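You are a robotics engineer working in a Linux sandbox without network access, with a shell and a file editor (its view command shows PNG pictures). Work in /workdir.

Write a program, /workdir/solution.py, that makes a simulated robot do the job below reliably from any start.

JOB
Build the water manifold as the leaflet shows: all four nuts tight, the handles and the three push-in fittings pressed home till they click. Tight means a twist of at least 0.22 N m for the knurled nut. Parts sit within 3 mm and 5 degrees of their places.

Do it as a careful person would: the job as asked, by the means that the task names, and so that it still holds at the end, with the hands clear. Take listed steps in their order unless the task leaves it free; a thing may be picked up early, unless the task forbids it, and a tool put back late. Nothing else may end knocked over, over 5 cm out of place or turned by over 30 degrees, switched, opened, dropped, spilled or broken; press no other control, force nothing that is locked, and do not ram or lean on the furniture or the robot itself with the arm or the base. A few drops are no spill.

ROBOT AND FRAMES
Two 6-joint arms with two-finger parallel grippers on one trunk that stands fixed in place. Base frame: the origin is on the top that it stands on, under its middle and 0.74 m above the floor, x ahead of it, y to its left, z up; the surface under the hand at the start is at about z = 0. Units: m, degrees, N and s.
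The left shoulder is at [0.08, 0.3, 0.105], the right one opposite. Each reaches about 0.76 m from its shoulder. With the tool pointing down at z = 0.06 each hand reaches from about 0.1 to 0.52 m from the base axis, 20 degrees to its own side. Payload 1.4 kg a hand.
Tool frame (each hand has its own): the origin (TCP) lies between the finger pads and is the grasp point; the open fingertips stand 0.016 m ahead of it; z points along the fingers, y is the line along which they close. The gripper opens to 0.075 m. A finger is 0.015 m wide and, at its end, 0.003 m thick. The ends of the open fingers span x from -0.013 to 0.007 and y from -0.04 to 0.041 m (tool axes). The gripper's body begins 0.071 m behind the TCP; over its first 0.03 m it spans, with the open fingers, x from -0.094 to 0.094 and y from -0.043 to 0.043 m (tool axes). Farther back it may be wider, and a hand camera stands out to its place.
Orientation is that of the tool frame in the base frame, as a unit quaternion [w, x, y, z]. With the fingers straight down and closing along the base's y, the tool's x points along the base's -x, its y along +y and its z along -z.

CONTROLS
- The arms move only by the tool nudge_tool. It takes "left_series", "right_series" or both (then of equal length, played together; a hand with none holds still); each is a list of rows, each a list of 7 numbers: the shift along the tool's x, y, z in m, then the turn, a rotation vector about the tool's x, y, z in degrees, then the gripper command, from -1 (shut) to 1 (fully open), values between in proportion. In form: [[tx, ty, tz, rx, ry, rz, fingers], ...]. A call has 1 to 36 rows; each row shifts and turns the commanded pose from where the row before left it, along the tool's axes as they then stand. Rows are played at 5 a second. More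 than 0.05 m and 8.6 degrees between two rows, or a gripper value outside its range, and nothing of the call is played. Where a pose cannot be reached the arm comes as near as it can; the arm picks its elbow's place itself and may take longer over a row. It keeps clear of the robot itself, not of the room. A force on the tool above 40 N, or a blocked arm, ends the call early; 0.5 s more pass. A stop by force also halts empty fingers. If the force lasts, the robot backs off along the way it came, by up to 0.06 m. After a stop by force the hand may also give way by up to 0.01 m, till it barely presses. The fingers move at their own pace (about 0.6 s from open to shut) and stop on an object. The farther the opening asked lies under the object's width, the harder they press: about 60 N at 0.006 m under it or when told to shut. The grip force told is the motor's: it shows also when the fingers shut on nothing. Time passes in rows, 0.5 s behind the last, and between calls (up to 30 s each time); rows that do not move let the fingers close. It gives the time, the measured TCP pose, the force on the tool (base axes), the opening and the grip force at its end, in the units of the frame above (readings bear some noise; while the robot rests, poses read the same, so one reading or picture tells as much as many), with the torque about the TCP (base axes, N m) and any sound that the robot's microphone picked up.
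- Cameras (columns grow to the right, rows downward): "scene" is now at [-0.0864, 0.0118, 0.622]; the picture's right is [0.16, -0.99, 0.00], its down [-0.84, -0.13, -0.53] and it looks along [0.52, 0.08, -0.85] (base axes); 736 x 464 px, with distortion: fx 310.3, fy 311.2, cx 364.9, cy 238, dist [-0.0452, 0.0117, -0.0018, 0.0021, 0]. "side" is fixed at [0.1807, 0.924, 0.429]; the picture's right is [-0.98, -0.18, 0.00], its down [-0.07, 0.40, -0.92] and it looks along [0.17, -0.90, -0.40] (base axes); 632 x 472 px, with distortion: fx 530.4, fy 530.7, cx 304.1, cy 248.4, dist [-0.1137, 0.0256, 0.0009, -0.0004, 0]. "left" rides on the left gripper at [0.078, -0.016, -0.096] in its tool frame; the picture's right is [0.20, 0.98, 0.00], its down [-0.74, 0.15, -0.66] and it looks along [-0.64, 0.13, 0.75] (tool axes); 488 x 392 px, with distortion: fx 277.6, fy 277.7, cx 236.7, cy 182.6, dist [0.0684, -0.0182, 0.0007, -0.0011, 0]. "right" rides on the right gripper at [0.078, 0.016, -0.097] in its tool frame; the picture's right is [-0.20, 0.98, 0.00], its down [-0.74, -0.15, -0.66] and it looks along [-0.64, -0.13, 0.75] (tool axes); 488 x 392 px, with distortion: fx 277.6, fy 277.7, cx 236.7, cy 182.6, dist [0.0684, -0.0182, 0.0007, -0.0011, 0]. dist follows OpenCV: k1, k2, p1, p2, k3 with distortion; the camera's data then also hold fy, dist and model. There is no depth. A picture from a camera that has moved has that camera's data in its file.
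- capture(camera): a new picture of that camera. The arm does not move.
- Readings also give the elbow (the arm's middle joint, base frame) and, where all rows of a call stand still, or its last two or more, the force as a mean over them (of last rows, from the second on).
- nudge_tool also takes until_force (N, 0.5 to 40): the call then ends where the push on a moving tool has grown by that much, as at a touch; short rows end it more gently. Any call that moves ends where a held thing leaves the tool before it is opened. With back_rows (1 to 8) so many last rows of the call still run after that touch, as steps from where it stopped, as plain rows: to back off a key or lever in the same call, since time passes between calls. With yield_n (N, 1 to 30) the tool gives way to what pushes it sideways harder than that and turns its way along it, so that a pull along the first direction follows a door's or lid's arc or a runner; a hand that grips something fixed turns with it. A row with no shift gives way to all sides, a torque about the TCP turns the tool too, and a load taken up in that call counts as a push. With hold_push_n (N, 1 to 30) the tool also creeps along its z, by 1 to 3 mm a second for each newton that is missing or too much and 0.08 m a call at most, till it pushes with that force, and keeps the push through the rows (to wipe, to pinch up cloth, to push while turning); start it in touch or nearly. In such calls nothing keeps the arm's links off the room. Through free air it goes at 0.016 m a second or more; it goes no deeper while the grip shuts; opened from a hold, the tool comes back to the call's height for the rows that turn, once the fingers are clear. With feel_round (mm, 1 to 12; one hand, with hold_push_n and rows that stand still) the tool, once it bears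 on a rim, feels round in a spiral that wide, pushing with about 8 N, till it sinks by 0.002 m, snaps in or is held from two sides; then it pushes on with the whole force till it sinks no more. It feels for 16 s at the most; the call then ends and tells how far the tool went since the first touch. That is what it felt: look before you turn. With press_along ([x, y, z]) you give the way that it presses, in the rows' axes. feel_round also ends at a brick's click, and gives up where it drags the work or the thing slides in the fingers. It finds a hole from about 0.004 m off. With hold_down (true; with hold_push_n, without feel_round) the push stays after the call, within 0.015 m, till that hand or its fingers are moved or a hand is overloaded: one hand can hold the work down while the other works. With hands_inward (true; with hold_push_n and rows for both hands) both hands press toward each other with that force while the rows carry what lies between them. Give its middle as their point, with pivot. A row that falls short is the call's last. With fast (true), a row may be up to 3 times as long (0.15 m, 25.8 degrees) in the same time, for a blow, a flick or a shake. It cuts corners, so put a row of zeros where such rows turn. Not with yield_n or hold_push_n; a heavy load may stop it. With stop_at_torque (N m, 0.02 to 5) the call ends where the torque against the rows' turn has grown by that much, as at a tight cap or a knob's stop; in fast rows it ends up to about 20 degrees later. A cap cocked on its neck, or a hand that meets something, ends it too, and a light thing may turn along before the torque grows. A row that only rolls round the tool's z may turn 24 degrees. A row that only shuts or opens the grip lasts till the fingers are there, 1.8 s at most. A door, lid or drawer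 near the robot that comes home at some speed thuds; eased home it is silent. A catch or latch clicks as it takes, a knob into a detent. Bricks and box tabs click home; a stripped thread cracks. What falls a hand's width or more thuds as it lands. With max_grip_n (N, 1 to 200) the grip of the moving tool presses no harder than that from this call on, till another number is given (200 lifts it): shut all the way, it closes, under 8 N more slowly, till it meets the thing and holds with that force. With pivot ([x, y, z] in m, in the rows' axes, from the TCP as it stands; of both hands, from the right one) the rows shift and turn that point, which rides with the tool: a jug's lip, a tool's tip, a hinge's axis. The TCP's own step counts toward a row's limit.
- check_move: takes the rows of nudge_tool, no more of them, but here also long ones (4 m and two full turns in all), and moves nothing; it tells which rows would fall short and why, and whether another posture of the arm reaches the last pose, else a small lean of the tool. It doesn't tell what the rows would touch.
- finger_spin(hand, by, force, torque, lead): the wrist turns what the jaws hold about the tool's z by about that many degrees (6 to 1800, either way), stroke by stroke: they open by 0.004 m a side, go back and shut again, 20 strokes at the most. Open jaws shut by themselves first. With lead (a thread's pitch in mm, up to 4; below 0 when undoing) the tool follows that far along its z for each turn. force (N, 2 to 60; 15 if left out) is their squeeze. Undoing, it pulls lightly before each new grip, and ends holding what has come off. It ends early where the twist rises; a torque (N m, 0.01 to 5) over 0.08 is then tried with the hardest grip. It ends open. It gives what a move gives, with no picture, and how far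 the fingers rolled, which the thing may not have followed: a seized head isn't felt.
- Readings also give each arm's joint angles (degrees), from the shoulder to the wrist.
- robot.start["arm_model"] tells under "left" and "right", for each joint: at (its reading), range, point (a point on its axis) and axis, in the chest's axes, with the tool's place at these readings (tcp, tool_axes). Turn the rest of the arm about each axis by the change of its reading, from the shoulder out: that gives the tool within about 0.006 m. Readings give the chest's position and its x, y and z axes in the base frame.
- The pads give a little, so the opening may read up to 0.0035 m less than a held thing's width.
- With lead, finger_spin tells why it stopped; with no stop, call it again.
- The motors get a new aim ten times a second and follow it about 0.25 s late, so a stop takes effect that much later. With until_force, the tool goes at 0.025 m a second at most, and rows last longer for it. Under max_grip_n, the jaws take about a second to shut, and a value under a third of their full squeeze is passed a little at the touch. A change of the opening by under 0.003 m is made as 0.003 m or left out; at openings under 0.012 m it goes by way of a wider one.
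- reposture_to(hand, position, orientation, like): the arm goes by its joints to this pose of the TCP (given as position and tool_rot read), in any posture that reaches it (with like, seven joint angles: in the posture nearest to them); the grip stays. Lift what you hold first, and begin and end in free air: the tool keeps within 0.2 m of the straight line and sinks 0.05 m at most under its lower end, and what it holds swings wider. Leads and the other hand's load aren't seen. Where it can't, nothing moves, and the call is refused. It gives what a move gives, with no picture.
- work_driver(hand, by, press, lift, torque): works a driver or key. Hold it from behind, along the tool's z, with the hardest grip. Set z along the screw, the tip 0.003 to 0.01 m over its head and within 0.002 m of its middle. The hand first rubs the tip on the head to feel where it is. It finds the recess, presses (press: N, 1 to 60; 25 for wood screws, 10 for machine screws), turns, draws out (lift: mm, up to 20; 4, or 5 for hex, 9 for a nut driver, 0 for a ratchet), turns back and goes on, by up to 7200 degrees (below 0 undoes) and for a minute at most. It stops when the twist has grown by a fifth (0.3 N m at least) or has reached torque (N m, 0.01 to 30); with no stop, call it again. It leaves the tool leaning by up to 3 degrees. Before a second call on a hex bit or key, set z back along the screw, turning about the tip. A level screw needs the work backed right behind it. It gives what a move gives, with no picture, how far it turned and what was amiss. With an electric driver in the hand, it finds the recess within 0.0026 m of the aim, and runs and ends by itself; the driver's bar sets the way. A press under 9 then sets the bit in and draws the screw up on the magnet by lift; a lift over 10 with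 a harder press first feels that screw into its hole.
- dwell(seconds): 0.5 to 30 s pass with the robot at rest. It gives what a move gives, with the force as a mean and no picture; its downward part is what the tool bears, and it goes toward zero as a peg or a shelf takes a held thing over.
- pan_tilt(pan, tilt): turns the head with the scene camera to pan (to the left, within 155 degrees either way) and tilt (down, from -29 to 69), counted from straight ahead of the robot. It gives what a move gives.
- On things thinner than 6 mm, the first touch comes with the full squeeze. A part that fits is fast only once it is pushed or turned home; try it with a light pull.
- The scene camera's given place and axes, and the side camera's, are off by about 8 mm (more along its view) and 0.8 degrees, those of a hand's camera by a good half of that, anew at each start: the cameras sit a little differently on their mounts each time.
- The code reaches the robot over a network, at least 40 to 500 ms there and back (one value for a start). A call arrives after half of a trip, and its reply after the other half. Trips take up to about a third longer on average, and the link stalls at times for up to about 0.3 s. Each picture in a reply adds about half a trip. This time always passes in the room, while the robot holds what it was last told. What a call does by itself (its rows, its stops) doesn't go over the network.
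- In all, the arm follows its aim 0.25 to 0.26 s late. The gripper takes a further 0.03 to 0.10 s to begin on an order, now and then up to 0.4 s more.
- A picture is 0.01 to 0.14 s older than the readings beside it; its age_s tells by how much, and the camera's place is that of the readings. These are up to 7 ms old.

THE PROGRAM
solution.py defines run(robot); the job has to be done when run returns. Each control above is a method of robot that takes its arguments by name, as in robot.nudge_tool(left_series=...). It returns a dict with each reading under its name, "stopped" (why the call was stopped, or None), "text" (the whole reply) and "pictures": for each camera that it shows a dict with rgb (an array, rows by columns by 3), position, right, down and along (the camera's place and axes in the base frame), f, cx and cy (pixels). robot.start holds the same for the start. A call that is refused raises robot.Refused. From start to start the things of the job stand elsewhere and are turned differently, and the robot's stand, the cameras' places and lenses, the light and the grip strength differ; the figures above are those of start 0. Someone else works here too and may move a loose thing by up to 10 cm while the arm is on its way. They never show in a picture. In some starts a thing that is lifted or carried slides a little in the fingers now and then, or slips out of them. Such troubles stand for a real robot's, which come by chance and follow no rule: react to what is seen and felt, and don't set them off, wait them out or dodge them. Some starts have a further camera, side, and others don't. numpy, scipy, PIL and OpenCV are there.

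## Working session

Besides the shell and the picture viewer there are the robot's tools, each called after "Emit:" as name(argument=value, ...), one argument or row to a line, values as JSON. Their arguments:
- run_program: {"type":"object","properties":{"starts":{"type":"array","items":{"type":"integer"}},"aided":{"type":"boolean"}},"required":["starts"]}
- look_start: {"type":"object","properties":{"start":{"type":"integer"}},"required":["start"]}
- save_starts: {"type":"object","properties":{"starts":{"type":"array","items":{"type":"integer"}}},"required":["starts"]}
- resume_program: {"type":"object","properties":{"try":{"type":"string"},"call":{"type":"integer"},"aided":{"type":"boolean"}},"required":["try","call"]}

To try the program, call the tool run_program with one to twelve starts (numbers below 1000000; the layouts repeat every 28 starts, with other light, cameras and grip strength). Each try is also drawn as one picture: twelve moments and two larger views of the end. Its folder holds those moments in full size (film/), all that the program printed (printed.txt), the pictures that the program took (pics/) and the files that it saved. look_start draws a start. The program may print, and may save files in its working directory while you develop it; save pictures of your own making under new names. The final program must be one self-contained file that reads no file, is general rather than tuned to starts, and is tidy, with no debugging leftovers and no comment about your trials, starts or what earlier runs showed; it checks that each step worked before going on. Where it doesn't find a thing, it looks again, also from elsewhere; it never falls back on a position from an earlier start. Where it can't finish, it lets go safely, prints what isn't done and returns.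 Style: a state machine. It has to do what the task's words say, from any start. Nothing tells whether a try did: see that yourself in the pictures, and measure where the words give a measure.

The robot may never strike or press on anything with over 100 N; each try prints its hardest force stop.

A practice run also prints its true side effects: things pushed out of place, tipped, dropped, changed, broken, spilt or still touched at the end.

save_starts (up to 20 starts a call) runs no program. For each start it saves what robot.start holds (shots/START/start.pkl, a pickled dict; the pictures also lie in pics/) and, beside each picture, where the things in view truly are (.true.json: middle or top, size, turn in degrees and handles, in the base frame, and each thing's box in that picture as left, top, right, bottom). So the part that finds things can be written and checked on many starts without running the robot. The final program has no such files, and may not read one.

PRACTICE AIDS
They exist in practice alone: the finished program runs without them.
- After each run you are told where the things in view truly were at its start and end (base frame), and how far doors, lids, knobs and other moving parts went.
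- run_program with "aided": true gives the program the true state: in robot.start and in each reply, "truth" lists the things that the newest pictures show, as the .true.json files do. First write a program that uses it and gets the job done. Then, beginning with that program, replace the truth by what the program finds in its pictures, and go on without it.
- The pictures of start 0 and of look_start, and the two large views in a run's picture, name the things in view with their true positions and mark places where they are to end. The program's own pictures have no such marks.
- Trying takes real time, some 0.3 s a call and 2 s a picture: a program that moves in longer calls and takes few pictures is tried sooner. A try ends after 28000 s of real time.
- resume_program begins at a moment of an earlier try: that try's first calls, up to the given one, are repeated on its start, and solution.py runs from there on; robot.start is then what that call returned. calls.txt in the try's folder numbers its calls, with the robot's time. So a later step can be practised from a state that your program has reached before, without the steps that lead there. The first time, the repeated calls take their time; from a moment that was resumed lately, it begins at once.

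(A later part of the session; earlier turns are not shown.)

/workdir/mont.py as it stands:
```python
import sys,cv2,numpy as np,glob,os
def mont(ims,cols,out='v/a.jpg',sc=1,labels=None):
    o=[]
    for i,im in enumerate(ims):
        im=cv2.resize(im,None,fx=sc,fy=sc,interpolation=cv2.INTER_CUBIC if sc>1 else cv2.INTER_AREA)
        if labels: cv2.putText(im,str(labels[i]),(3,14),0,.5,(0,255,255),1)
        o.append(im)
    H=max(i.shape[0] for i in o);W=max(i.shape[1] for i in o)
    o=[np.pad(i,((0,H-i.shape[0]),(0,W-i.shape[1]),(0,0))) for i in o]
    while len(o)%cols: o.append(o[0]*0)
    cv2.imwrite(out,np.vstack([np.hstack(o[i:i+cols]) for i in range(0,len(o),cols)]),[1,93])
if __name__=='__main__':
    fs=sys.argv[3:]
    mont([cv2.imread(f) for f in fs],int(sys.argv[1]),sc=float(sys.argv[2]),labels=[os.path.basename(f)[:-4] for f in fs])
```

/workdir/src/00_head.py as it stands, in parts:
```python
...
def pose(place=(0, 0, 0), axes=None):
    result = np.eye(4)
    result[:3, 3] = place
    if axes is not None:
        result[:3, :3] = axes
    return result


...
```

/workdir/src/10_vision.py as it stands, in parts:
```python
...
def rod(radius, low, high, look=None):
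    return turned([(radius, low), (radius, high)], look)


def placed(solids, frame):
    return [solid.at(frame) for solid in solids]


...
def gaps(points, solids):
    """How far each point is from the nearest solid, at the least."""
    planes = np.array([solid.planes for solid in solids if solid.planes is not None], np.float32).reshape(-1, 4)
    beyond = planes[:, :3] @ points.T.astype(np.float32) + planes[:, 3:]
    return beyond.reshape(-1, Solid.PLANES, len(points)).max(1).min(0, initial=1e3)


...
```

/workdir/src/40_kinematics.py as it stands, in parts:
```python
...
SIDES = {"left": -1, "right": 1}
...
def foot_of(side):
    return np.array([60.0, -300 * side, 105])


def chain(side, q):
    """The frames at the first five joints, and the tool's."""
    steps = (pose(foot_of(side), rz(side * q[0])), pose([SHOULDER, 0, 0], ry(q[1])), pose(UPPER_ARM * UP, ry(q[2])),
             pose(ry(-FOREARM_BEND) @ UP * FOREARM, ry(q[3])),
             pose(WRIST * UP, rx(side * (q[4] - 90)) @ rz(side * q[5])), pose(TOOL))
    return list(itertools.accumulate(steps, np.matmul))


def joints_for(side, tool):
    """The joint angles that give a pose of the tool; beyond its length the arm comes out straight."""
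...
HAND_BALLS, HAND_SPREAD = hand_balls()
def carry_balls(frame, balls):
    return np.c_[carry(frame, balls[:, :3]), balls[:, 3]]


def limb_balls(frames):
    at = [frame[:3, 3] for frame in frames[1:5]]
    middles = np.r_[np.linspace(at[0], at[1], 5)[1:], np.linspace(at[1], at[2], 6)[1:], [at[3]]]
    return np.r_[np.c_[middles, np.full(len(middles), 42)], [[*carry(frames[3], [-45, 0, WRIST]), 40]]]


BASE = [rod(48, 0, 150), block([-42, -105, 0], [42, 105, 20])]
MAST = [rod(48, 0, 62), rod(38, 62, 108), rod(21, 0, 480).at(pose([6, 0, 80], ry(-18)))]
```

```bash
cd /workdir && cat src/75_plan.py src/30_find.py
```

```text
# ---------------------------------------------------------------------------- planning

@dataclass
class Errand:
    """Which arm takes which part to a slot, or to a stopover from where it can get there."""
    cost: float = np.inf
    arm: Arm = None
    pitch: float = None
    part: Part = None
    slot: Slot = None
    stopover: np.ndarray = None


class Planner:
    PITCHES = (10, 15, 20, 25, 30)
    STEEP_PITCHES = (35, 40, 44, 48)
    DETOUR_COST = 14.0
    MARGINS = np.array([3, 3, 6, 2, 3, 3])      # kept from the joints' limits

    def __init__(self, cell):
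        self.cell = cell

    @staticmethod
    def stance(arm, poses_for, place, opening, obstacles):
        """What it costs at best to work at a place, and the heading for that."""
        best = (np.inf, None)
        for swivel in sorted(range(-108, 109, 12), key=abs):
            cost, yaw = 1.5 * abs(swivel / 90) ** 1.5, arm.heading(place) + swivel
            if cost >= best[0]:
                break
            room = np.inf
            for tool in poses_for(pose(place, rz(yaw))):
                joints = arm.solve(tool, Planner.MARGINS, 1) if room > 2 else None
                room = 0 if joints is None else min(room, arm.room(joints, obstacles, opening))
            if room > 2:
                best = min(best, (cost + 60 / room ** 1.5, yaw), key=lambda one: one[0])
        return best

    def on_bench(self, arm, part, hold, place):
        kind = part.kind
        return self.stance(arm, lambda frame: [kind.over(frame @ inverse(hold), share) for share in (1, 0, 0.4)],
                           place, kind.width + 16, self.cell.obstacles(arm, [part]))

    def on_board(self, arm, slot, hold):
        cell, kind = self.cell, slot.kind
        rises = (kind.entry - kind.home + 14, 3, 14)
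        return self.stance(arm, lambda frame: [shifted(frame, UP * rise) @ inverse(hold) for rise in rises],
                           cell.above(slot, kind.home), kind.width + 10, cell.obstacles(arm, cell.stack(slot)))

    def free_places(self, part):
        """Places near the board where the head saw bare bench and nothing stands now."""
        cell = self.cell
        bare = cv2.blur(cell.bench.layer("wood", 0), (int(80 / cell.bench.cell),) * 2)[::12, ::12] > 0.85
        places = np.c_[cell.bench.grid[::12, ::12][bare], np.zeros(bare.sum())]
        places = places[(norm(places - cell.board()[:3, 3], axis=1) < 330) & (places[:, 0] > 60)]
        solids = cell.obstacles(cell.arms[0], [part]) + cell.arms[0].base
        return places[gaps(places + 10 * UP, solids) > 50]

    def errand(self, slots):
        """The next errand for open slots of one kind: the cheapest of the best pairing of parts and slots."""
        cell, kind = self.cell, slots[0].kind
        grips = [(arm, pitch) for arm in cell.arms for pitch in self.PITCHES + self.STEEP_PITCHES * bool(kind.rest)]
        putting = np.array([[self.on_board(arm, slot, kind.hold(pitch))[0] + ((pitch - 10) / 10) ** 2
                             for slot in slots] for arm, pitch in grips])

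        def costs_from(part, place):
            taking = [self.on_bench(arm, part, kind.hold(pitch), place)[0] if np.isfinite(costs).any() else np.inf
                      for (arm, pitch), costs in zip(grips, putting)]
            return putting + np.array(taking)[:, None]

        parts = cell.loose(kind)
        costs = np.array([costs_from(part, cell.place(part)) for part in parts])
        table = np.minimum(costs.min(1), self.DETOUR_COST)
        say('  table', table.tolist() and table)  #D
        row, column = min(zip(*linear_sum_assignment(table)), key=lambda pair: table[pair])
        grip = costs[row, :, column].argmin()
        errands = [Errand(costs[row, grip, column], *grips[grip], parts[row], slots[column])]
        if errands[0].cost >= self.DETOUR_COST and not kind.rest:
            errands += self.ferries(parts[row], slots[column], lambda place: costs_from(parts[row], place)[:, column])
        best = min(errands, key=lambda errand: errand.cost)
        if not np.isfinite(best.cost):
            raise Trouble("no arm can bring a %s to its place" % kind.name)
        return best

    def ferries(self, part, slot, costs_from):
        """Errands that set a part down where it is better to take from."""
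        cell, start = self.cell, self.cell.place(part)
        ways = [(self.on_bench(arm, part, part.kind.hold(pitch), start)[0] + pitch / 4, arm, pitch)
                for arm in cell.arms for pitch in (0, 5) + self.PITCHES + self.STEEP_PITCHES]
        nearest = min(cell.arms, key=lambda arm: norm(foot_of(arm.side) - cell.above(slot, 0)))
        places = sorted(self.free_places(part), key=lambda place: abs(norm(place - foot_of(nearest.side)) - 350)
                        + 0.25 * norm(place - start))
        errands = []
        for cost, arm, pitch in sorted(ways, key=lambda way: way[0])[:4]:
            for place in places if np.isfinite(cost) else ():
                there = self.on_bench(arm, part, part.kind.hold(pitch), place)[0] if len(errands) < 5 else np.inf
                there += costs_from(place).min() if there < 3 else np.inf
                if there < self.DETOUR_COST:
                    errands.append(Errand(there, arm, pitch, part, slot, place))
        return errands

    def round_nut(self, arm, slot, pitch, swivel, rise=0.0):
        place = self.cell.above(slot, NUT_TIGHT_Z + 2 + rise)
        return pose(place, rz(arm.heading(place) + swivel)) @ inverse(NUT.hold(pitch))

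    def strokes(self, slot):
        """The arm and the pitch that give the longest strokes on a nut, and the swivels where these begin and end."""
        options = []
        for arm, pitch in itertools.product(self.cell.arms, range(0, 25, 4)):
            obstacles = self.cell.obstacles(arm, self.cell.stack(slot))

            def free(swivel):
                joints = arm.solve(self.round_nut(arm, slot, pitch, swivel), self.MARGINS, 1)
                return joints is not None and arm.room(joints, obstacles, NUT.width + 18) > 4

            begin, end = (list(itertools.takewhile(free, range(0, way * 111, way * 10))) for way in (1, -1))
            if len(begin) + len(end) > 7:
                options.append((arm, pitch, begin[-1], end[-1]))
        if not options:
            raise Trouble("no arm has room to turn the nut")
        return max(options, key=lambda option: option[2] - option[3] - 3 * option[1])

    def viewpoint(self, arm, point, distance, swivel=0.0, roll=0.0):
        """A free pose from which the hand's camera has the point in clear view, or None."""
        obstacles = self.cell.obstacles(arm) + [block([-900, -900, 0], [900, 900, 60])]
        for pitch in range(10, 46, 5):
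            axes = facing(arm.heading(point) + swivel, pitch, roll)
            tool = pose(point - axes @ (np.array([78, 0, -96]) + distance * ry(-28)[:, 2]), axes)
            joints = arm.solve(tool, 3.0, 1)
            if joints is not None and arm.room(joints, obstacles, WIDEST) > 28:
                return tool
        return None


# ---------------------------------------------------------------------------- finding things

UNSEEN = {"light": 0.8, "wood": 0.6}


class Overview:
    """A picture laid flat on level planes, over a grid of places on the bench."""

    def __init__(self, picture, low, high, cell):
        self.picture, self.cell = picture, cell
        self.grid = np.stack(np.meshgrid(*(np.arange(a, b, cell) for a, b in zip(low, high)), indexing="ij"), -1)
        way = picture.camera[:2, 3] - self.grid
        self.toward_eye = way / (norm(way, axis=-1, keepdims=True) + 1)
        self.layers = {}
        self.scores = []  #D

    def layer(self, look, height, forward=0.0):
        if (height, forward) not in self.layers:
            points = np.dstack([self.grid + forward * self.toward_eye, np.full(self.grid.shape[:2], height)])
            pixels = self.picture.pixels(points)
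            self.layers[height, forward] = self.picture.colours(pixels), pixels
        colours, pixels = self.layers[height, forward]
        return np.where(self.picture.shows(pixels), likeness(look, colours), UNSEEN.get(look, 0.25)).astype(np.float32)

    def moved(self, layer, offset):
        matrix = np.array([[1, 0, -offset[1] / self.cell], [0, 1, -offset[0] / self.cell]])
        return cv2.warpAffine(layer, matrix, layer.shape[::-1])

    def around(self, look, height, radius):
        """The likeness at eight points round each place, in rising order."""
        layer = self.layer(look, height)
        return np.sort([self.moved(layer, point) for point in circle(radius, 0, 8)], 0)

    def cue(self, where, look, height, radius):
        if where == "wall":
            return cv2.GaussianBlur(self.layer(look, height, radius), (0, 0), 0.25 * radius / self.cell)
        if where == "hole":
            middle = cv2.GaussianBlur(self.layer(look, height), (0, 0), 2.0 / self.cell)
            return ramp(self.around(look, height, radius)[:3].mean(0) - middle, 0.01, 0.09)
        return self.around(look, height, radius)[:6].mean(0)

    def peaks(self, score, least, apart, most):
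        score, found = score.copy(), []
        while len(found) < most and score.max() > least:
            place = self.grid[np.unravel_index(score.argmax(), score.shape)]
            found.append((place, float(score.max())))
            score[norm(self.grid - place, axis=-1) < apart] = 0
        return found

    def guesses(self, marks, headings, most):
        """The likeliest x, y and heading of a thing whose marks (look, x, y, z) show their looks."""
        layers = {(look, z): cv2.GaussianBlur(self.layer(look, z), (0, 0), 1.2) for look, _, _, z in marks}
        scores = np.array([sum(self.moved(layers[look, z], rz(heading) @ [x, y, 0]) for look, x, y, z in marks)
                           for heading in headings])
        for place, _ in self.peaks(scores.max(0), 0, 30, most):
            row, column = np.rint((place - self.grid[0, 0]) / self.cell).astype(int)
            yield np.r_[place, headings[scores[:, row, column].argmax()]]

    def find(self, kind, scenery, most, least):
        """The places of at most so many parts of a kind. What is found is hidden in the picture."""
        cues = [self.cue(where, look, kind.rest + z, radius) for where, look, z, radius in kind.cues]
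        score = np.maximum(np.prod(cues, 0), 0) ** (1 / len(cues))
        score *= ramp(self.around("wood", kind.rest + 5, kind.radius + 16)[4:].mean(0), 0.1, 0.7)
        view, rated = inverse(self.picture.camera), []

        def rate(place, strength):
            frame = pose([*place, kind.rest])
            fit = fit_outline(self.picture, kind.solids, lambda v: view @ shifted(frame, [*v, 0]),
                              np.eye(2) * 3.0 ** 2, spacing=1.5)
            return np.sqrt(strength) * fit.share * ramp(fit.outline.visible, 0.1, 0.4), place + fit.values, strength

        for place, strength in self.peaks(score, 0.28, 12, 60):
            foot, top = np.array([[[*place, 5]], [[*place, kind.rest + kind.height + 25]]])
            free = gaps(foot, scenery)[0] > kind.radius / 2 and not covered(top, self.picture.camera[:3, 3], scenery)[0]
            if free and len(rated) < most + 10:
                rated.append(rate(place, strength))
        found = []
        for _, place, strength in sorted(rated, key=lambda one: -one[0]):
            if len(found) < most and rate(place, strength)[0] > least:
                self.scores.append((kind.name, rate(place, strength)[0], place))  #D
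                found.append(place)
                self.picture.hide(placed(kind.solids, pose([*place, kind.rest])), 1)
        return found


def on_bench(values):
    return pose([values[0], values[1], 0], rz(values[2]))


def locate(picture, solids, guesses, least):
    """The x, y and heading near one of the guesses at which the solids' outline fits best, or None."""
    view, best = inverse(picture.camera), None
    for guess in guesses:
        fit = fit_outline(picture, solids, lambda v: view @ shifted(on_bench(guess + v[:3]), UP * v[3]),
                          np.diag([10, 10, 2.5, 8]) ** 2, reach=9, spacing=2)
        if fit.share > least:
            best, least = guess + fit.values[:3], fit.share
    say('  locate', best, least)  #D
    return best


def find_board(picture):
    marks = [(look, side * ROW, y, PIPE_Z + 4) for side, colour in ((1, "red"), (-1, "blue"))
             for look, ys in ((colour, (-146, -78, 78, 146)), ("brass", (-112, -40, 0, 40, 112))) for y in ys]
    view = Overview(picture, (-100, -600), (800, 600), 5.0)
    return locate(picture, BOARD, view.guesses(marks, range(-180, 180, 3), 3), 0.4)


def find_leaflet(picture, board):
    half, slope = LEAFLET_WIDTH / 2, np.tan(np.radians(LEAFLET_LEAN))
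    marks = []
    for look, inward in (("grey", 9), ("wood", -9)):
        marks += [(look, inward, y, 0) for y in np.linspace(20 - half, half - 20, 14)]
        marks += [(look, z * slope, end * (half - inward), z) for end in (-1, 1) for z in (15, 35, 55, 75)]
    middle = carry(on_bench(board), [250, 0, 0])[:2]
    guesses = Overview(picture, middle - 260, middle + 260, 4.0).guesses(marks, board[2] + np.arange(-16, 17, 2), 40)
    guesses = [guess for guess in guesses if 130 < (inverse(on_bench(board)) @ on_bench(guess))[0, 3] < 340]
    rough = locate(picture, LEAFLET, guesses[:12], 0.3)
    if rough is None:
        return None
    return locate(picture, LEAFLET, [rough + rz(rough[2])[:, 1] * way for way in range(-240, 241, 15)], 0.65)
```

```bash
cd /workdir && cat src/10_vision.py
```

```text
# ---------------------------------------------------------------------------- pictures

BENCH_COLOUR = np.array([0.16, -0.28, 5.0])


def log_colour(rgb):
    """Red against green, blue against green, and lightness, all as logarithms."""
    logs = np.log(np.maximum(rgb, 0) + 6)
    return logs[..., 0] - logs[..., 1], logs[..., 2] - logs[..., 1], logs.mean(-1)


def balanced(rgb):
    """The picture with its colour cast and brightness taken out, judged by the wooden bench."""
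    colours = np.stack(log_colour(rgb[::4, ::4].astype(float)), -1).reshape(-1, 3)
    bench = BENCH_COLOUR
    for width in (0.15, 0.1, 0.07, 0.05, 0.05):
        weight = np.exp(-0.5 * (norm(colours[:, :2] - bench[:2], axis=1) / width) ** 2) * ramp(colours[:, 2], 3.6, 4.2)
        weight *= ramp(colours[:, 0] - colours[:, 1], 0.12, 0.22)
        bench = (weight @ colours + 20 * BENCH_COLOUR) / (weight.sum() + 20)
    a, b, light = BENCH_COLOUR - bench
    return (rgb * np.exp(light + np.array([a, 0, b]) - (a + b) / 3)).astype(np.float32)


def likeness(look, rgb):
    """How well colours pass for a material, from 0 to 1."""
    if look.startswith("not "):
        return 1 - likeness(look[4:], rgb)
    a, b, light = log_colour(rgb)
    if look == "light":
        return light / 6
    if look == "red":
        return ramp(np.minimum(a, a + b), 0.25, 0.7)
    if look == "blue":
        return ramp(b - a, 0.2, 0.65)
    if look == "brass":
        return ramp(-b, 0.45, 0.85) * ramp(a, 0.9, 0.7)
    if look == "copper":
        return ramp(a, 0.55, 0.8) * ramp(-b, 0.35, 0.8)
    if look == "grey":
        return ramp(a - b, 0.4, 0.22) * ramp(b - a, 0.5, 0.3)
    if look == "wood":
        return ramp(a - b, 0.24, 0.36) * ramp(a - b, 1.0, 0.7) * ramp(np.abs(a + b + 0.1), 0.3, 0.18)
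    return ramp(light, 4.3, 3.6)


def contrast(look, inside, outside):
    """How well two colours pass for the inside and the outside of a material's outline."""
    if look == "any":
        return np.ones(inside.shape[:-1])
    if look.startswith("not "):
        return contrast(look[4:], outside, inside)
    if look == "dark":
        return ramp(log_colour(outside)[2] - log_colour(inside)[2], 0.03, 0.3)
    return ramp(likeness(look, inside) - likeness(look, outside), 0.1, 0.55)


class Picture:
    def __init__(self, data):
        self.rgb = balanced(np.asarray(data["rgb"]))
        self.size = np.array(self.rgb.shape[1::-1])
        self.focal = np.array([data["f"], data.get("fy", data["f"])], float)
        self.centre = np.array([data["cx"], data["cy"]], float)
        self.dist = np.array(data.get("dist", np.zeros(5)), float)
        u, _, v = np.linalg.svd(np.array([data["right"], data["down"], data["along"]], float).T)
        self.given = pose(1000 * np.array(data["position"], float), u @ v)
        self.camera = self.given
        self.hidden = np.zeros(self.rgb.shape[:2], np.uint8)

    def project(self, points):
        """Pixels of points that are given in the camera's frame."""
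        plane = points[..., :2] / np.maximum(points[..., 2:], 1.0)
        x, y = plane[..., 0], plane[..., 1]
        k1, k2, p1, p2, k3 = self.dist
        r = np.minimum(x * x + y * y, 3.0)
        gain = 1 + r * (k1 + r * (k2 + r * k3)) + 2 * np.clip(p1 * y + p2 * x, -0.02, 0.02)
        return np.stack([x * gain + p2 * r, y * gain + p1 * r], -1) * self.focal + self.centre

    def pixels(self, points):
        return self.project(carry(inverse(self.camera), points))

    def rays(self, pixels):
        plane = ((np.asarray(pixels, float) - self.centre) / self.focal).reshape(-1, 1, 2)
        plane = cv2.undistortPoints(plane, np.eye(3), self.dist).reshape(-1, 2)
        return np.c_[plane, np.ones(len(plane))] @ self.camera[:3, :3].T

    def at_height(self, pixels, height):
        rays, eye = self.rays(pixels), self.camera[:3, 3]
        return eye + rays * ((height - eye[2]) / np.minimum(rays[:, 2:], -1e-3))

    def shows(self, pixels, border=2):
        inside = ((pixels >= border) & (pixels <= self.size - 1 - border)).all(-1)
        at = np.clip(np.rint(pixels), 0, self.size - 1).astype(int)
        return inside & (self.hidden[at[..., 1], at[..., 0]] == 0)

    def hide(self, solids, rim=2):
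        """Leaves what the solids cover out of all further searching."""
        for solid in solids:
            hull = cv2.convexHull(np.rint(self.pixels(solid.points)).clip(-5000, 5000).astype(np.int32))
            cv2.fillConvexPoly(self.hidden, hull, 1)
            cv2.polylines(self.hidden, [hull], True, 1, 2 * rim)

    def colours(self, pixels):
        flat = pixels.reshape(-1, 2).astype(np.float32)
        padded = np.pad(flat, ((0, -len(flat) % 512 + 512), (0, 0))).reshape(-1, 512, 2)
        found = cv2.remap(self.rgb, padded, None, cv2.INTER_LINEAR, borderMode=cv2.BORDER_REPLICATE)
        return found.reshape(-1, 3)[:len(flat)].reshape(*pixels.shape[:-1], 3)


# ---------------------------------------------------------------------------- outline fitting

class Solid:
    """A convex piece of a model. With a look its outline is sought; with planes it hides others."""
    PLANES = 14

    def __init__(self, points, look=None, coarse=None, planes=None):
        self.points, self.look, self.planes = np.asarray(points, float), look, planes
        if coarse is not None:
            planes = ConvexHull(coarse).equations
            planes = planes[np.unique(planes.round(4) + 0.0, axis=0, return_index=True)[1]]
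            self.planes = np.resize(planes + [0, 0, 0, 0.3], (self.PLANES, 4))

    def at(self, frame):
        planes = None if self.planes is None else self.planes @ inverse(frame)
        return type(self)(carry(frame, self.points), self.look, planes=planes)

    def unsought(self):
        return Solid(self.points, planes=self.planes)

    @staticmethod
    def sides(flat):
        ring = cv2.convexHull(flat.astype(np.float32), returnPoints=False)[:, 0]
        return ring, np.roll(ring, -1)


class Ridge(Solid):
    """An open line of edges, listed clockwise round what it bounds as the camera sees it."""

    @staticmethod
    def sides(flat):
        return np.arange(len(flat) - 1), np.arange(1, len(flat))


def circle(radius, height, count=40):
    around = np.arange(count) * 2 * np.pi / count
    return np.c_[radius * np.cos(around), radius * np.sin(around), np.full(count, float(height))]


def disc(radius, height, look):
    return Solid(circle(radius, height), look)


def turned(profile, look=None):
    """A convex body of revolution about z, from pairs of radius and height."""
    radius = max(r for r, _ in profile)
    wide = [z for r, z in profile if r > 0.92 * radius]
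    coarse = np.r_[circle(radius, min(wide), 12), circle(radius, max(wide), 12)]
    return Solid(np.concatenate([circle(r, z) for r, z in profile]), look, coarse)


def rod(radius, low, high, look=None):
    return turned([(radius, low), (radius, high)], look)


def placed(solids, frame):
    return [solid.at(frame) for solid in solids]


def covered(points, eye, solids):
    """Which points the solids hide from the eye."""
    planes = np.array([solid.planes for solid in solids if solid.planes is not None], np.float32)
    if not len(planes) or not len(points):
        return np.zeros(len(points), bool)
    at_eye = planes[..., :3] @ eye.astype(np.float32) + planes[..., 3]
    slope = np.einsum("nk,spk->nsp", (points - eye).astype(np.float32), planes[..., :3], optimize=True)
    crossing = -at_eye / np.where(slope == 0, np.float32(1e-9), slope)
    enter = np.where(slope < 0, crossing, 0).max(-1)
    leave = np.where(slope >= 0, crossing, 1).min(-1)
    return (np.maximum(enter, 0) < np.minimum(leave, 1)).any(-1)


def gaps(points, solids):
    """How far each point is from the nearest solid, at the least."""
    planes = np.array([solid.planes for solid in solids if solid.planes is not None], np.float32).reshape(-1, 4)
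    beyond = planes[:, :3] @ points.T.astype(np.float32) + planes[:, 3:]
    return beyond.reshape(-1, Solid.PLANES, len(points)).max(1).min(0, initial=1e3)


class Outline:
    """Points along the visible outlines of solids, and the picture's edges near them."""
    STEP = 0.5
    CANDIDATES = 4

    def __init__(self, picture, solids, view, spacing=3.0):
        """The view takes the solids' frame into the camera's."""
        self.picture = picture
        self.looks = [solid.look for solid in solids]
        parts = [(np.zeros((0, 3)), np.zeros((0, 2)), np.zeros(0, int))]
        for number, solid in enumerate(solids):
            traced = self.trace(solid, view, spacing) if solid.look else None
            if traced:
                parts.append((*traced, np.full(len(traced[0]), number)))
        points, normals, owners = (np.concatenate(column) for column in zip(*parts))
        pixels = picture.project(carry(view, points))
        keep = picture.shows(pixels, 3)
        keep[keep] = ~covered(points[keep], inverse(view)[:3, 3], solids)
        self.visible = keep.sum() / max(len(keep), 1)
        self.points, self.normals, self.owners, self.pixels = points[keep], normals[keep], owners[keep], pixels[keep]
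        self.offsets = self.strengths = np.zeros((len(self.points), self.CANDIDATES))

    def trace(self, solid, view, spacing):
        seen = carry(view, solid.points)
        if seen[:, 2].min() < 15:
            return None
        flat = seen[:, :2] / seen[:, 2:] * self.picture.focal
        if (flat.min(0) > 0.6 * self.picture.size).any() or (flat.max(0) < -0.6 * self.picture.size).any():
            return None
        ring, following = solid.sides(flat)
        lengths = norm(flat[following] - flat[ring], axis=1) + 1e-9
        ends = np.cumsum(lengths)
        count = int(np.clip(ends[-1] / spacing, 12, 160))
        along = (np.arange(count) + 0.5) * ends[-1] / count
        side = np.searchsorted(ends, along)
        way = solid.points[following[side]] - solid.points[ring[side]]
        points = solid.points[following[side]] - way * ((ends[side] - along) / lengths[side])[:, None]
        step = 0.05 * way / (norm(way, axis=1, keepdims=True) + 1e-9)
        tangent = self.picture.project(carry(view, points + step)) - self.picture.project(carry(view, points - step))
        tangent /= norm(tangent, axis=1, keepdims=True) + 1e-12
        return points, np.c_[tangent[:, 1], -tangent[:, 0]]

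    def search(self, reach):
        """Lists for each point the best edges of the right look within reach (pixels) across the outline."""
        if not len(self.points):
            return self
        across = np.arange(-reach - 2.5, reach + 2.51, self.STEP)
        tangents = self.normals[:, ::-1] * [1, -1]
        line = self.pixels[:, None] + across[:, None] * self.normals[:, None]
        profile = sum(self.picture.colours(line + k * tangents[:, None]) for k in (-1, 0, 1)) / 3
        slope = norm(profile[:, 5:-3] - profile[:, 3:-5], axis=-1)
        before, peak, after = slope[:, :-2], slope[:, 1:-1], slope[:, 2:]
        inside, outside = profile[:, 1:-9], profile[:, 9:-1]
        strength = ramp(peak / (20 + 0.5 * (inside + outside).mean(-1)), 0.03, 0.2)
        strength *= (peak > before) & (peak >= after) & self.picture.shows(line[:, 5:-5])
        looks = np.array(self.looks, object)[self.owners]
        for look in set(looks):
            rows = looks == look
            strength[rows] *= np.max([contrast(one, inside[rows], outside[rows]) for one in look.split("|")], 0)
        offsets = across[5:-5] + self.STEP * np.clip(
            0.5 * (after - before) / np.maximum(2 * peak - before - after, 1e-6), -0.5, 0.5)
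        best = np.argsort(-strength * (1 - 0.6 * np.abs(offsets) / (reach + 1)), axis=1)[:, :self.CANDIDATES]
        self.offsets, self.strengths = np.take_along_axis(offsets, best, 1), np.take_along_axis(strength, best, 1)
        return self

    def travel(self, view):
        """How far each point moves across the outline under another view."""
        return ((self.picture.project(carry(view, self.points)) - self.pixels) * self.normals).sum(1)

    def match(self, travel, sigma):
        """For each point the way to its edge, and how much that counts."""
        gap = self.offsets - travel[:, None]
        weight = self.strengths * np.exp(-0.5 * (gap / sigma) ** 2)
        total = weight.sum(1)
        return (weight * gap).sum(1) / (total + 1e-9), weight.max(1, initial=0) ** 2 / (total + 0.1)

    def support(self, travel=0.0, sigma=1.0):
        gap = self.offsets - np.asarray(travel)[..., None]
        return (self.strengths * np.exp(-0.5 * (gap / sigma) ** 2)).max(-1, initial=0)

    def best_shift(self, reach):
        """The shift of the whole outline in the picture that puts the most of it on edges."""
        line = np.arange(-reach, reach + 0.1, 1.5)
        shifts = np.stack(np.meshgrid(line, line), -1).reshape(-1, 2)
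        shifts = shifts[norm(shifts, axis=1) <= reach]
        score = self.support(shifts @ self.normals.T, 2.0).sum(1)
        return shifts[np.argmax(score * (1 - 0.15 * (norm(shifts, axis=1) / reach) ** 2))]


@dataclass
class Fit:
    values: np.ndarray
    information: np.ndarray
    covariance: np.ndarray
    share: float
    count: float
    outline: Outline


def first_guesses(prior):
    """Starting points for fitting a pose, spread over the turns that are too uncertain for a single fit."""
    spreads, axes = np.linalg.eigh(prior[3:, 3:])
    steps = (prior[:, 3:] @ axes / np.sqrt(spreads))[:, spreads > 1.5 ** 2]
    return [steps @ counts for counts in itertools.product((0, -1.4, 1.4), repeat=steps.shape[1])]


def fit_outline(picture, solids, view_of, prior, reach=0, start=None, spacing=3.0, noise=1.0):
    """Finds the values for which view_of(values) lays the solids on the picture's edges.

    The prior is the covariance of the values about zero; reach is how many pixels off they may be.
    """
    belief = np.linalg.inv(prior)
    values = np.zeros(len(prior)) if start is None else np.array(start, float)
    information = np.zeros_like(belief)
    stages = [(reach, None)] * bool(reach) + [(7, (3.0, 2.2, 1.6, 1.2)), (3, (1.2, 0.9, 0.7, 0.7))]
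    for span, sigmas in stages:
        outline = Outline(picture, solids, view_of(values), spacing if sigmas else 1.5 * spacing).search(span)
        if len(outline.points) < 6:
            return Fit(values, 0 * belief, prior, 0.0, 0.0, outline)
        slopes = np.stack([outline.travel(view_of(values + 0.01 * unit)) for unit in np.eye(len(values))], 1) / 0.01
        if sigmas is None:
            wanted = outline.normals @ outline.best_shift(reach)
            weight = 4.0 / len(wanted)
            values = values + np.linalg.solve(weight * slopes.T @ slopes + belief, weight * slopes.T @ wanted)
            continue
        for sigma in sigmas:
            gap, weight = outline.match(outline.travel(view_of(values)), sigma)
            weight = weight / (noise * sigma / 0.7) ** 2
            information = slopes.T @ (slopes * weight[:, None])
            values = values + np.linalg.solve(information + belief, slopes.T @ (weight * gap) - belief @ values)
    support = outline.support(outline.travel(view_of(values)))
    return Fit(values, information, np.linalg.inv(information + belief), support.mean(), support.sum(), outline)
```

```bash
cd /workdir && cat rep.py debug_tail.py build.sh && for s in 2 7 12 26; do echo "== $s"; grep -n -i "reach\|TROUBLE" runs/011_start$s/say.txt | grep -v reach_nut | cut -c1-330 | head -12; done
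```

```text
"""rep.py NNN : one-line digest of each start of a run + troubles"""
import sys,glob,re
for d in sorted(glob.glob(f'runs/{sys.argv[1]}_start*'),key=lambda d:int(d.split('start')[1].split('_')[0])):
    L=open(d+'/say.txt').read().split('\n'); S=[l for l in L if 'STATE' in l]; st=''
    print(d[5:],S[-1].split()[2],'t',S[-1].split()[-1],'snaps',sum('snap' in l for l in L),'cpu',L[-2].split()[-1])
    for l in L:
        if 'STATE' in l: st=' '.join(l.split()[2:5])
        if 'TROUBLE' in l or 'forget' in l or 'lack' in l or 'Error' in l or 'STATE comb' in l or ('>>' in l and 'torque grew' not in l and not l.endswith('nudge_tool heard: snap')): print('   ',st,':',re.sub(r'\s+',' ',l)[:150])

# ---- debug harness
import pickle as _pk, time as _tm, traceback as _tb
np.set_printoptions(suppress=True, linewidth=220, precision=1)
LOG=[]; DUMP=[]; OVER={}
def say(*a): print('[%d]'%len(LOG),*[('%.2f'%x if isinstance(x,(float,np.floating)) else x) for x in a],file=open('say.txt','a'))
def debug_sight(cell,name):
    pic,solids,view,fit,m=cell.belief.trace
    say('  see',name,'ok' if fit.accepted else 'NO','%.2f n%d vis%.2f m%.0f'%(fit.share,fit.count,fit.outline.visible,m),fit.values)
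    o=fit.outline
    DUMP.append(dict(call=len(LOG),name=name,view=view,share=fit.share,ok=fit.accepted,px=pic.project(carry(view,o.points)).astype(np.float32),sup=o.support(o.travel(view)).astype(np.float16)))
class Logged:
    def __init__(s,r): s.r=r; s.start=r.start; s.Refused=r.Refused
    def __getattr__(s,n):
        def f(**k):
            o=getattr(s.r,n)(**k); c=dict(o); c['pictures']={a:{x:y for x,y in p.items() if x!='rgb'} for a,p in (o.get('pictures') or {}).items()}
            LOG.append((n,k,c))
            ex=[l for l in o['text'].split('\n') if not l.startswith(('left_','right_','chest','t:','head pan','taken','truth')) and 'joints allow a turn' not in l and l.strip()]
            if ex and n!='capture': say('  >>',n,' | '.join(ex)[:400])
            return o
        return f
_run=run
def run(robot):
    t=_tm.process_time()
    try: _run(Logged(robot))
    except Exception: say(_tb.format_exc()); print(_tb.format_exc()[-400:])
    finally:
        say('cpu',_tm.process_time()-t)
        _pk.dump(dict(log=LOG,dump=DUMP,start={k:v for k,v in robot.start.items() if k!='pictures'}),open('log.pkl','wb'))
def st(arm,tag):
    r=arm.reply; low=(arm.tool()@arm.hold()) if arm.load else arm.tool()
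    say(' ',tag,'low',low[:3,3],'tilt',np.degrees(low[:2,2]),'lag',difference(arm.reading(),arm.aim),'F',r[arm.name+'_ft_force'],'T',r[arm.name+'_torque'],'open',arm.opening,r[arm.name+'_grip_force'])
def tru(c,arm=None,at=None,only=''):
    if at is None: at=arm.tool()[:3,3]
    for t in LOG[-1][2].get('truth') or []:
        p=1e3*np.array(t.get('centre',t.get('top')))
        if norm(p[:2]-at[:2])<30 and only in t['name']: say('     truth',t['name'],p,'yaw',t.get('yaw'),'tilt',t.get('tilt'),t.get('foot_top_z'))
#!/bin/bash
# build.sh            -> debug build of src/*.py ; build.sh exp.py -> with experiment ; build.sh final -> stripped
cd /workdir
if [ "$1" = final ]; then cat src/*.py | grep -v '#D$' > solution.py; else cat src/*.py "$@" debug_tail.py > solution.py; fi
python3 -c "import solution"
== 2
621:[443]   >> nudge_tool right hand out of reach, approached as far as the arm can: row 2 (row 2: the arm would meet the robot's body; short by 0.004 m and 1.0 degrees)
622:[443] TROUBLE the right arm fell short of its aim
641:[453]   >> nudge_tool right hand out of reach, approached as far as the arm can: row 23 (row 23: the arm would meet the robot's body; short by 0.007 m and 0.0 degrees)
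642:[453] TROUBLE the right arm fell short of its aim
661:[463]   >> nudge_tool right hand out of reach, approached as far as the arm can: row 22 (row 22: the arm would meet the robot's body; short by 0.007 m and 0.0 degrees)
662:[463] TROUBLE the right arm fell short of its aim
681:[473]   >> nudge_tool right hand out of reach, approached as far as the arm can: row 23 (row 23: the arm would meet the robot's body; short by 0.007 m and 0.0 degrees)
682:[473] TROUBLE the right arm fell short of its aim
701:[483]   >> nudge_tool right hand out of reach, approached as far as the arm can: row 23 (row 23: the arm would meet the robot's body; short by 0.009 m and 0.0 degrees)
702:[483] TROUBLE the right arm fell short of its aim
721:[493]   >> nudge_tool right hand out of reach, approached as far as the arm can: row 23 (row 23: the arm would meet the robot's body; short by 0.008 m and 0.0 degrees)
722:[493] TROUBLE the right arm fell short of its aim
== 7
801:[579] TROUBLE no arm can bring a blue handle to its place
844:[595]   >> nudge_tool left hand out of reach, approached as far as the arm can: row 18 (row 18: the arm would meet the robot's body; short by 0.005 m and 1.0 degrees)
845:[595] TROUBLE the left arm fell short of its aim
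888:[611]   >> nudge_tool left hand out of reach, approached as far as the arm can: row 17 (row 17: the arm would meet the robot's body; short by 0.005 m and 1.0 degrees)
889:[611] TROUBLE the left arm fell short of its aim
932:[627]   >> nudge_tool left hand out of reach, approached as far as the arm can: row 18 (row 18: the arm would meet the robot's body; short by 0.006 m and 1.0 degrees)
933:[627] TROUBLE the left arm fell short of its aim
976:[643]   >> nudge_tool left hand out of reach, approached as far as the arm can: row 16 (row 16: the arm would meet the robot's body; short by 0.004 m and 1.0 degrees)
977:[643] TROUBLE the left arm fell short of its aim
1020:[659]   >> nudge_tool left hand out of reach, approached as far as the arm can: row 17 (row 17: the arm would meet the robot's body; short by 0.005 m and 1.0 degrees)
1021:[659] TROUBLE the left arm fell short of its aim
1064:[675]   >> nudge_tool left hand out of reach, approached as far as the arm can: row 17 (row 17: the arm would meet the robot's body; short by 0.003 m and 1.0 degrees)
== 12
83:[34] TROUBLE stopped in row 10 (right hand): the held thing left the tool; the commanded pose is now the measured one
371:[196]   >> nudge_tool right hand out of reach, approached as far as the arm can: row 17 (row 17: the arm would meet the robot's body; short by 0.004 m and 0.0 degrees)
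372:[196] TROUBLE the right arm fell short of its aim
395:[206]   >> nudge_tool right hand out of reach, approached as far as the arm can: row 7 (row 7: the arm would meet the robot's body; short by 0.006 m and 0.0 degrees)
396:[206] TROUBLE the right arm fell short of its aim
419:[216]   >> nudge_tool right hand out of reach, approached as far as the arm can: row 6 (row 6: the arm would meet the robot's body; short by 0.008 m and 0.0 degrees)
420:[216] TROUBLE the right arm fell short of its aim
443:[226]   >> nudge_tool right hand out of reach, approached as far as the arm can: row 7 (row 7: the arm would meet the robot's body; short by 0.007 m and 0.0 degrees)
444:[226] TROUBLE the right arm fell short of its aim
467:[236]   >> nudge_tool right hand out of reach, approached as far as the arm can: row 6 (row 6: the arm would meet the robot's body; short by 0.009 m and 0.0 degrees)
468:[236] TROUBLE the right arm fell short of its aim
491:[246]   >> nudge_tool right hand out of reach, approached as far as the arm can: row 7 (row 7: the arm would meet the robot's body; short by 0.007 m and 0.0 degrees)
== 26
282:[156]   >> nudge_tool right hand out of reach, approached as far as the arm can: row 28 (row 28: the arm would meet the robot's body; short by 0.006 m and 0.0 degrees)
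283:[156] TROUBLE the right arm fell short of its aim
308:[166]   >> nudge_tool right hand out of reach, approached as far as the arm can: row 10 (row 10: the arm would meet the robot's body; short by 0.007 m and 0.0 degrees)
309:[166] TROUBLE the right arm fell short of its aim
334:[176]   >> nudge_tool right hand out of reach, approached as far as the arm can: row 10 (row 10: the arm would meet the robot's body; short by 0.01 m and 0.0 degrees)
335:[176] TROUBLE the right arm fell short of its aim
360:[186]   >> nudge_tool right hand out of reach, approached as far as the arm can: row 10 (row 10: the arm would meet the robot's body; short by 0.003 m and 0.0 degrees)
361:[186] TROUBLE the right arm fell short of its aim
386:[196]   >> nudge_tool right hand out of reach, approached as far as the arm can: row 11 (row 11: the arm would meet the robot's body; short by 0.008 m and 0.0 degrees)
387:[196] TROUBLE the right arm fell short of its aim
413:[206]   >> nudge_tool right hand out of reach, approached as far as the arm can: row 10 (row 10: the arm would meet the robot's body; short by 0.005 m and 0.0 degrees)
414:[206] TROUBLE the right arm fell short of its aim
```

```bash
cd /workdir && cat dev.py && cat > t.py <<'EOF'
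from dev import *
for s in (2,7,12,26):
    L=pickle.load(open(f'runs/011_start{s}/log.pkl','rb'))['log']
    seen=0
    for i,(n,k,r) in enumerate(L):
        if 'would meet' in r['text']:
            name='left' if 'left_series' in k else 'right'; side=SIDES[name]
            w,x,y,z=r[name+'_tool_rot']; T=pose(1000*np.array(r[name+'_position']),Rotation.from_quat([x,y,z,w]).as_matrix())
            q=joints_for(side,T); fr=chain(side,q)
            hb=HAND_BALLS+1000*r[name+'_opening']*HAND_SPREAD
            hand=carry_balls(T,hb); limb=limb_balls(fr)
            out=[]
            for nm,sol in (('mast',MAST),('own',placed(BASE,pose(foot_of(side)*[1,1,0]))),('other',placed(BASE+[rod(60,0,420)],pose(foot_of(-side)*[1,1,0])))):
                g=gaps(hand[:,:3],sol)-hand[:,3]; g2=gaps(limb[:,:3],sol)-limb[:,3]
                out.append('%s hand %.0f %s@%s limb %.0f #%d'%(nm,g.min(),hb[g.argmin()],hand[g.argmin(),:3].round(),g2.min(),g2.argmin()))
            seen+=1
            if seen in(1,2,8): print(s,i,name,q,T[:3,3],'head',r['head pan, tilt'],'\n    '+'\n    '.join(out))
EOF
python3 t.py; grep -rn "check_move" runs/*/calls.txt | head -5
```

```text
import os
os.environ['OMP_NUM_THREADS']=os.environ['OPENBLAS_NUM_THREADS']='1'
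import glob as _g,pickle,json,os,time,sys
for _f in sorted(_g.glob('/workdir/src/*.py')): exec(compile(open(_f).read(),_f,'exec'))
from mont import mont
from ut import shots
import glob
np.set_printoptions(suppress=True,linewidth=200,precision=3)
def toolT(o,h):
    q=o[h+'_tool_rot']; return pose(1000*np.array(o[h+'_position']),Rotation.from_quat([q[1],q[2],q[3],q[0]]).as_matrix())
def draw(pic,items,sc=2,crop=None):
    im=cv2.resize(np.clip(pic.rgb[...,::-1],0,255).astype(np.uint8),None,fx=sc,fy=sc,interpolation=cv2.INTER_CUBIC)
    for solids,view in items:
        o=Outline(pic,solids,view).search(3); s=o.support()
        for p,v in zip(o.pixels,s): cv2.circle(im,tuple(np.rint(((p+.5)*sc-.5)*8).astype(int).tolist()),8,(0,255,0) if v>.4 else (255,0,255),-1,cv2.LINE_AA,3)
    if crop is not None: im=im[int(crop[1]*sc):int(crop[3]*sc),int(crop[0]*sc):int(crop[2]*sc)]
    return im
def scene_pic(data):
    pic=Picture(data);b=find_board(pic);B=on_bench(b)
    f=fit_outline(pic,BOARD,lambda v:inverse(pic.camera)@nudged(B,v),np.diag([10,10,10,.5,.5,3])**2,reach=9,spacing=2)
    B=nudged(B,f.values);b=np.array([B[0,3],B[1,3],bearing(B[:3,0])]);pic.camera=on_bench(b)@inverse(B)@pic.camera
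    return pic,b,f
def start_of(st): return pickle.load(open(f'shots/{st}/start.pkl','rb'))
STARTS=[s for s in range(28) if s!=22]
import fake
def debug_sight(*a): pass
def say(*a): pass
def runlog(run): return pickle.load(open(run+'/log.pkl','rb'))
def runpic(run,L,call):
    (c,m),=L['log'][call-1][2]['pictures'].items(); p=Picture(fake.load_pic(run,call,c,m)); p.name=c; return p
def cell_of(st):
    import types
    b,l,P=pickle.load(open(f'/workdir/shots/{st}/layout.pkl','rb')); c=Cell(types.SimpleNamespace(start=start_of(st))); K={k.name:k for k in KINDS}
    c.belief.put('board',[1,1,1],b); c.leaflet=placed(LEAFLET,on_bench(l))
    for n,p in P:
        q=Part(K[n]); c.parts.append(q); N=getattr(Part,'SIZE',3); c.belief.put(q,[1,1,0,0][:N],np.r_[p,0][:N])
        if q.kind.rest: c.holders[q.kind]=p
    return c
2 442 right [80.582 51.004 45.197 71.284 97.963 37.757] [137.2 187.7  60.1] head [-3.1, 58.0] 
    mast hand 61 [  86.  -16. -106.   18.]@[ 68. 100. 140.] limb 80 #2
    own hand 278 [  86.  -16. -106.   18.]@[ 68. 100. 140.] limb -17 #0
    other hand 24 [ 5. 30. 14.  2.]@[116. 209.  46.] limb 15 #10
2 452 right [81.358 47.664 47.37  71.852 97.729 38.477] [128.3 181.1  77.1] head [-3.1, 58.0] 
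    mast hand 53 [  86.  -16. -106.   18.]@[ 59.  93. 156.] limb 89 #2
    own hand 270 [  86.  -16. -106.   18.]@[ 59.  93. 156.] limb -20 #0
    other hand 16 [-30.457  49.45  -50.     12.   ]@[109. 227. 135.] limb 15 #10
2 512 right [81.452 47.753 47.555 72.313 98.266 38.239] [128.8 178.2  75.3] head [-3.1, 58.0] 
    mast hand 52 [  86.  -16. -106.   18.]@[ 60.  91. 155.] limb 88 #2
    own hand 268 [  86.  -16. -106.   18.]@[ 60.  91. 155.] limb -20 #0
    other hand 18 [-30.457  49.45  -50.     12.   ]@[109. 225. 133.] limb 15 #10
7 594 left [  3.127 -33.64  139.372  69.607  89.757  40.261] [170.1 264.8  74. ] head [0.0, 68.8] 
    mast hand 157 [  86.  -16. -106.   18.]@[103. 201. 175.] limb 206 #1
    own hand 13 [  86.   16. -106.   18.]@[ 84. 227. 174.] limb -32 #0
    other hand 378 [  86.  -16. -106.   18.]@[103. 201. 175.] limb 446 #10
7 610 left [  4.734 -33.615 139.508  69.573  91.061  41.453] [169.5 264.8  72.8] head [0.0, 68.8] 
    mast hand 155 [  86.  -16. -106.   18.]@[102. 199. 173.] limb 208 #1
    own hand 14 [  86.   16. -106.   18.]@[ 83. 225. 172.] limb -32 #0
    other hand 377 [  86.  -16. -106.   18.]@[102. 199. 173.] limb 441 #10
12 195 right [ 91.315 -11.359 126.827  62.48   97.71   95.771] [ 33.7 -72.4  68.3] head [-3.1, 58.0] 
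    mast hand -2 [ -2.189  46.639 -37.      9.189]@[ 35. -28. 108.] limb 42 #10
    own hand 69 [-34.642 -43.828 -24.      6.378]@[  61. -120.   94.] limb -22 #0
    other hand 209 [ -5.    49.45 -50.    12.  ]@[ 36. -25. 121.] limb 193 #10
12 205 right [ 90.916 -10.969 126.738  62.111  98.521  96.161] [ 37.7 -70.1  67.1] head [-3.1, 58.0] 
    mast hand -1 [ 4.407 40.043  6.     2.593]@[ 38. -30.  63.] limb 43 #10
    own hand 71 [-34.642 -43.828 -24.      6.378]@[  64. -118.   93.] limb -22 #0
    other hand 207 [ -5.    49.45 -50.    12.  ]@[ 40. -23. 120.] limb 191 #10
12 265 right [ 91.407 -11.493 127.386  61.774  98.093  96.301] [ 34.5 -71.8  66.3] head [-3.1, 58.0] 
    mast hand -2 [ 4.407 40.043  6.     2.593]@[ 34. -31.  62.] limb 41 #10
    own hand 69 [-34.642 -43.828 -24.      6.378]@[  62. -120.   92.] limb -22 #0
    other hand 209 [ -5.    49.45 -50.    12.  ]@[ 37. -25. 119.] limb 193 #10
26 155 right [ 77.871 -31.44  137.632  63.098  83.316 -45.072] [ 102.6 -156.9   75.2] head [-3.0, 58.0] 
    mast hand 72 [-78.   0. -88.  18.]@[  67. -112.  178.] limb 97 #9
    own hand 28 [  86.   16. -106.   18.]@[ 144. -257.  160.] limb -30 #0
    other hand 259 [-82.   -49.45 -62.    12.  ]@[104. -76. 156.] limb 267 #10
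26 165 right [ 76.321 -31.028 137.444  63.571  82.301 -46.574] [ 104.2 -158.1   74.9] head [-3.0, 58.0] 
    mast hand 74 [-78.   0. -88.  18.]@[  70. -112.  178.] limb 99 #9
    own hand 31 [  86.   16. -106.   18.]@[ 147. -258.  159.] limb -30 #0
    other hand 260 [-82.   -49.45 -62.    12.  ]@[106. -77. 155.] limb 268 #10
26 225 right [ 77.367 -30.201 137.187  63.603  82.853 -45.926] [ 102.9 -157.4   74.3] head [-3.0, 58.0] 
    mast hand 72 [-78.   0. -88.  18.]@[  68. -110.  176.] limb 96 #9
    own hand 30 [  86.   16. -106.   18.]@[ 146. -256.  160.] limb -30 #0
    other hand 258 [-82.   -49.45 -62.    12.  ]@[104. -75. 153.] limb 265 #10
```

```bash
cd /workdir && ls runs/011_start2 runs/011_start2/film && ls runs/011_start2/pics | tail -5; ls runs
```

```text
runs/011_start2:
calls.txt
film
film.png
log.pkl
pics
printed.txt
say.txt
solution.py

runs/011_start2/film:
00_0s.png
01_44s.png
02_121s.png
03_180s.png
04_282s.png
05_401s.png
06_626s.png
07_859s.png
08_1058s.png
09_1176s.png
10_1369s.png
11_1512s.png
543_scene.png
553_scene.json
553_scene.png
563_scene.json
563_scene.png
003_start2
004_start0
005_start0
006_start0
006_start1
006_start4
006_start9
007_start0
007_start9
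008_start3
008_start5
008_start9
009_start1
009_start9
010_start16
010_start4
010_start9
011_start0
011_start12
011_start13
011_start17
011_start19
011_start2
011_start23
011_start26
011_start3
011_start5
011_start7
011_start8
```

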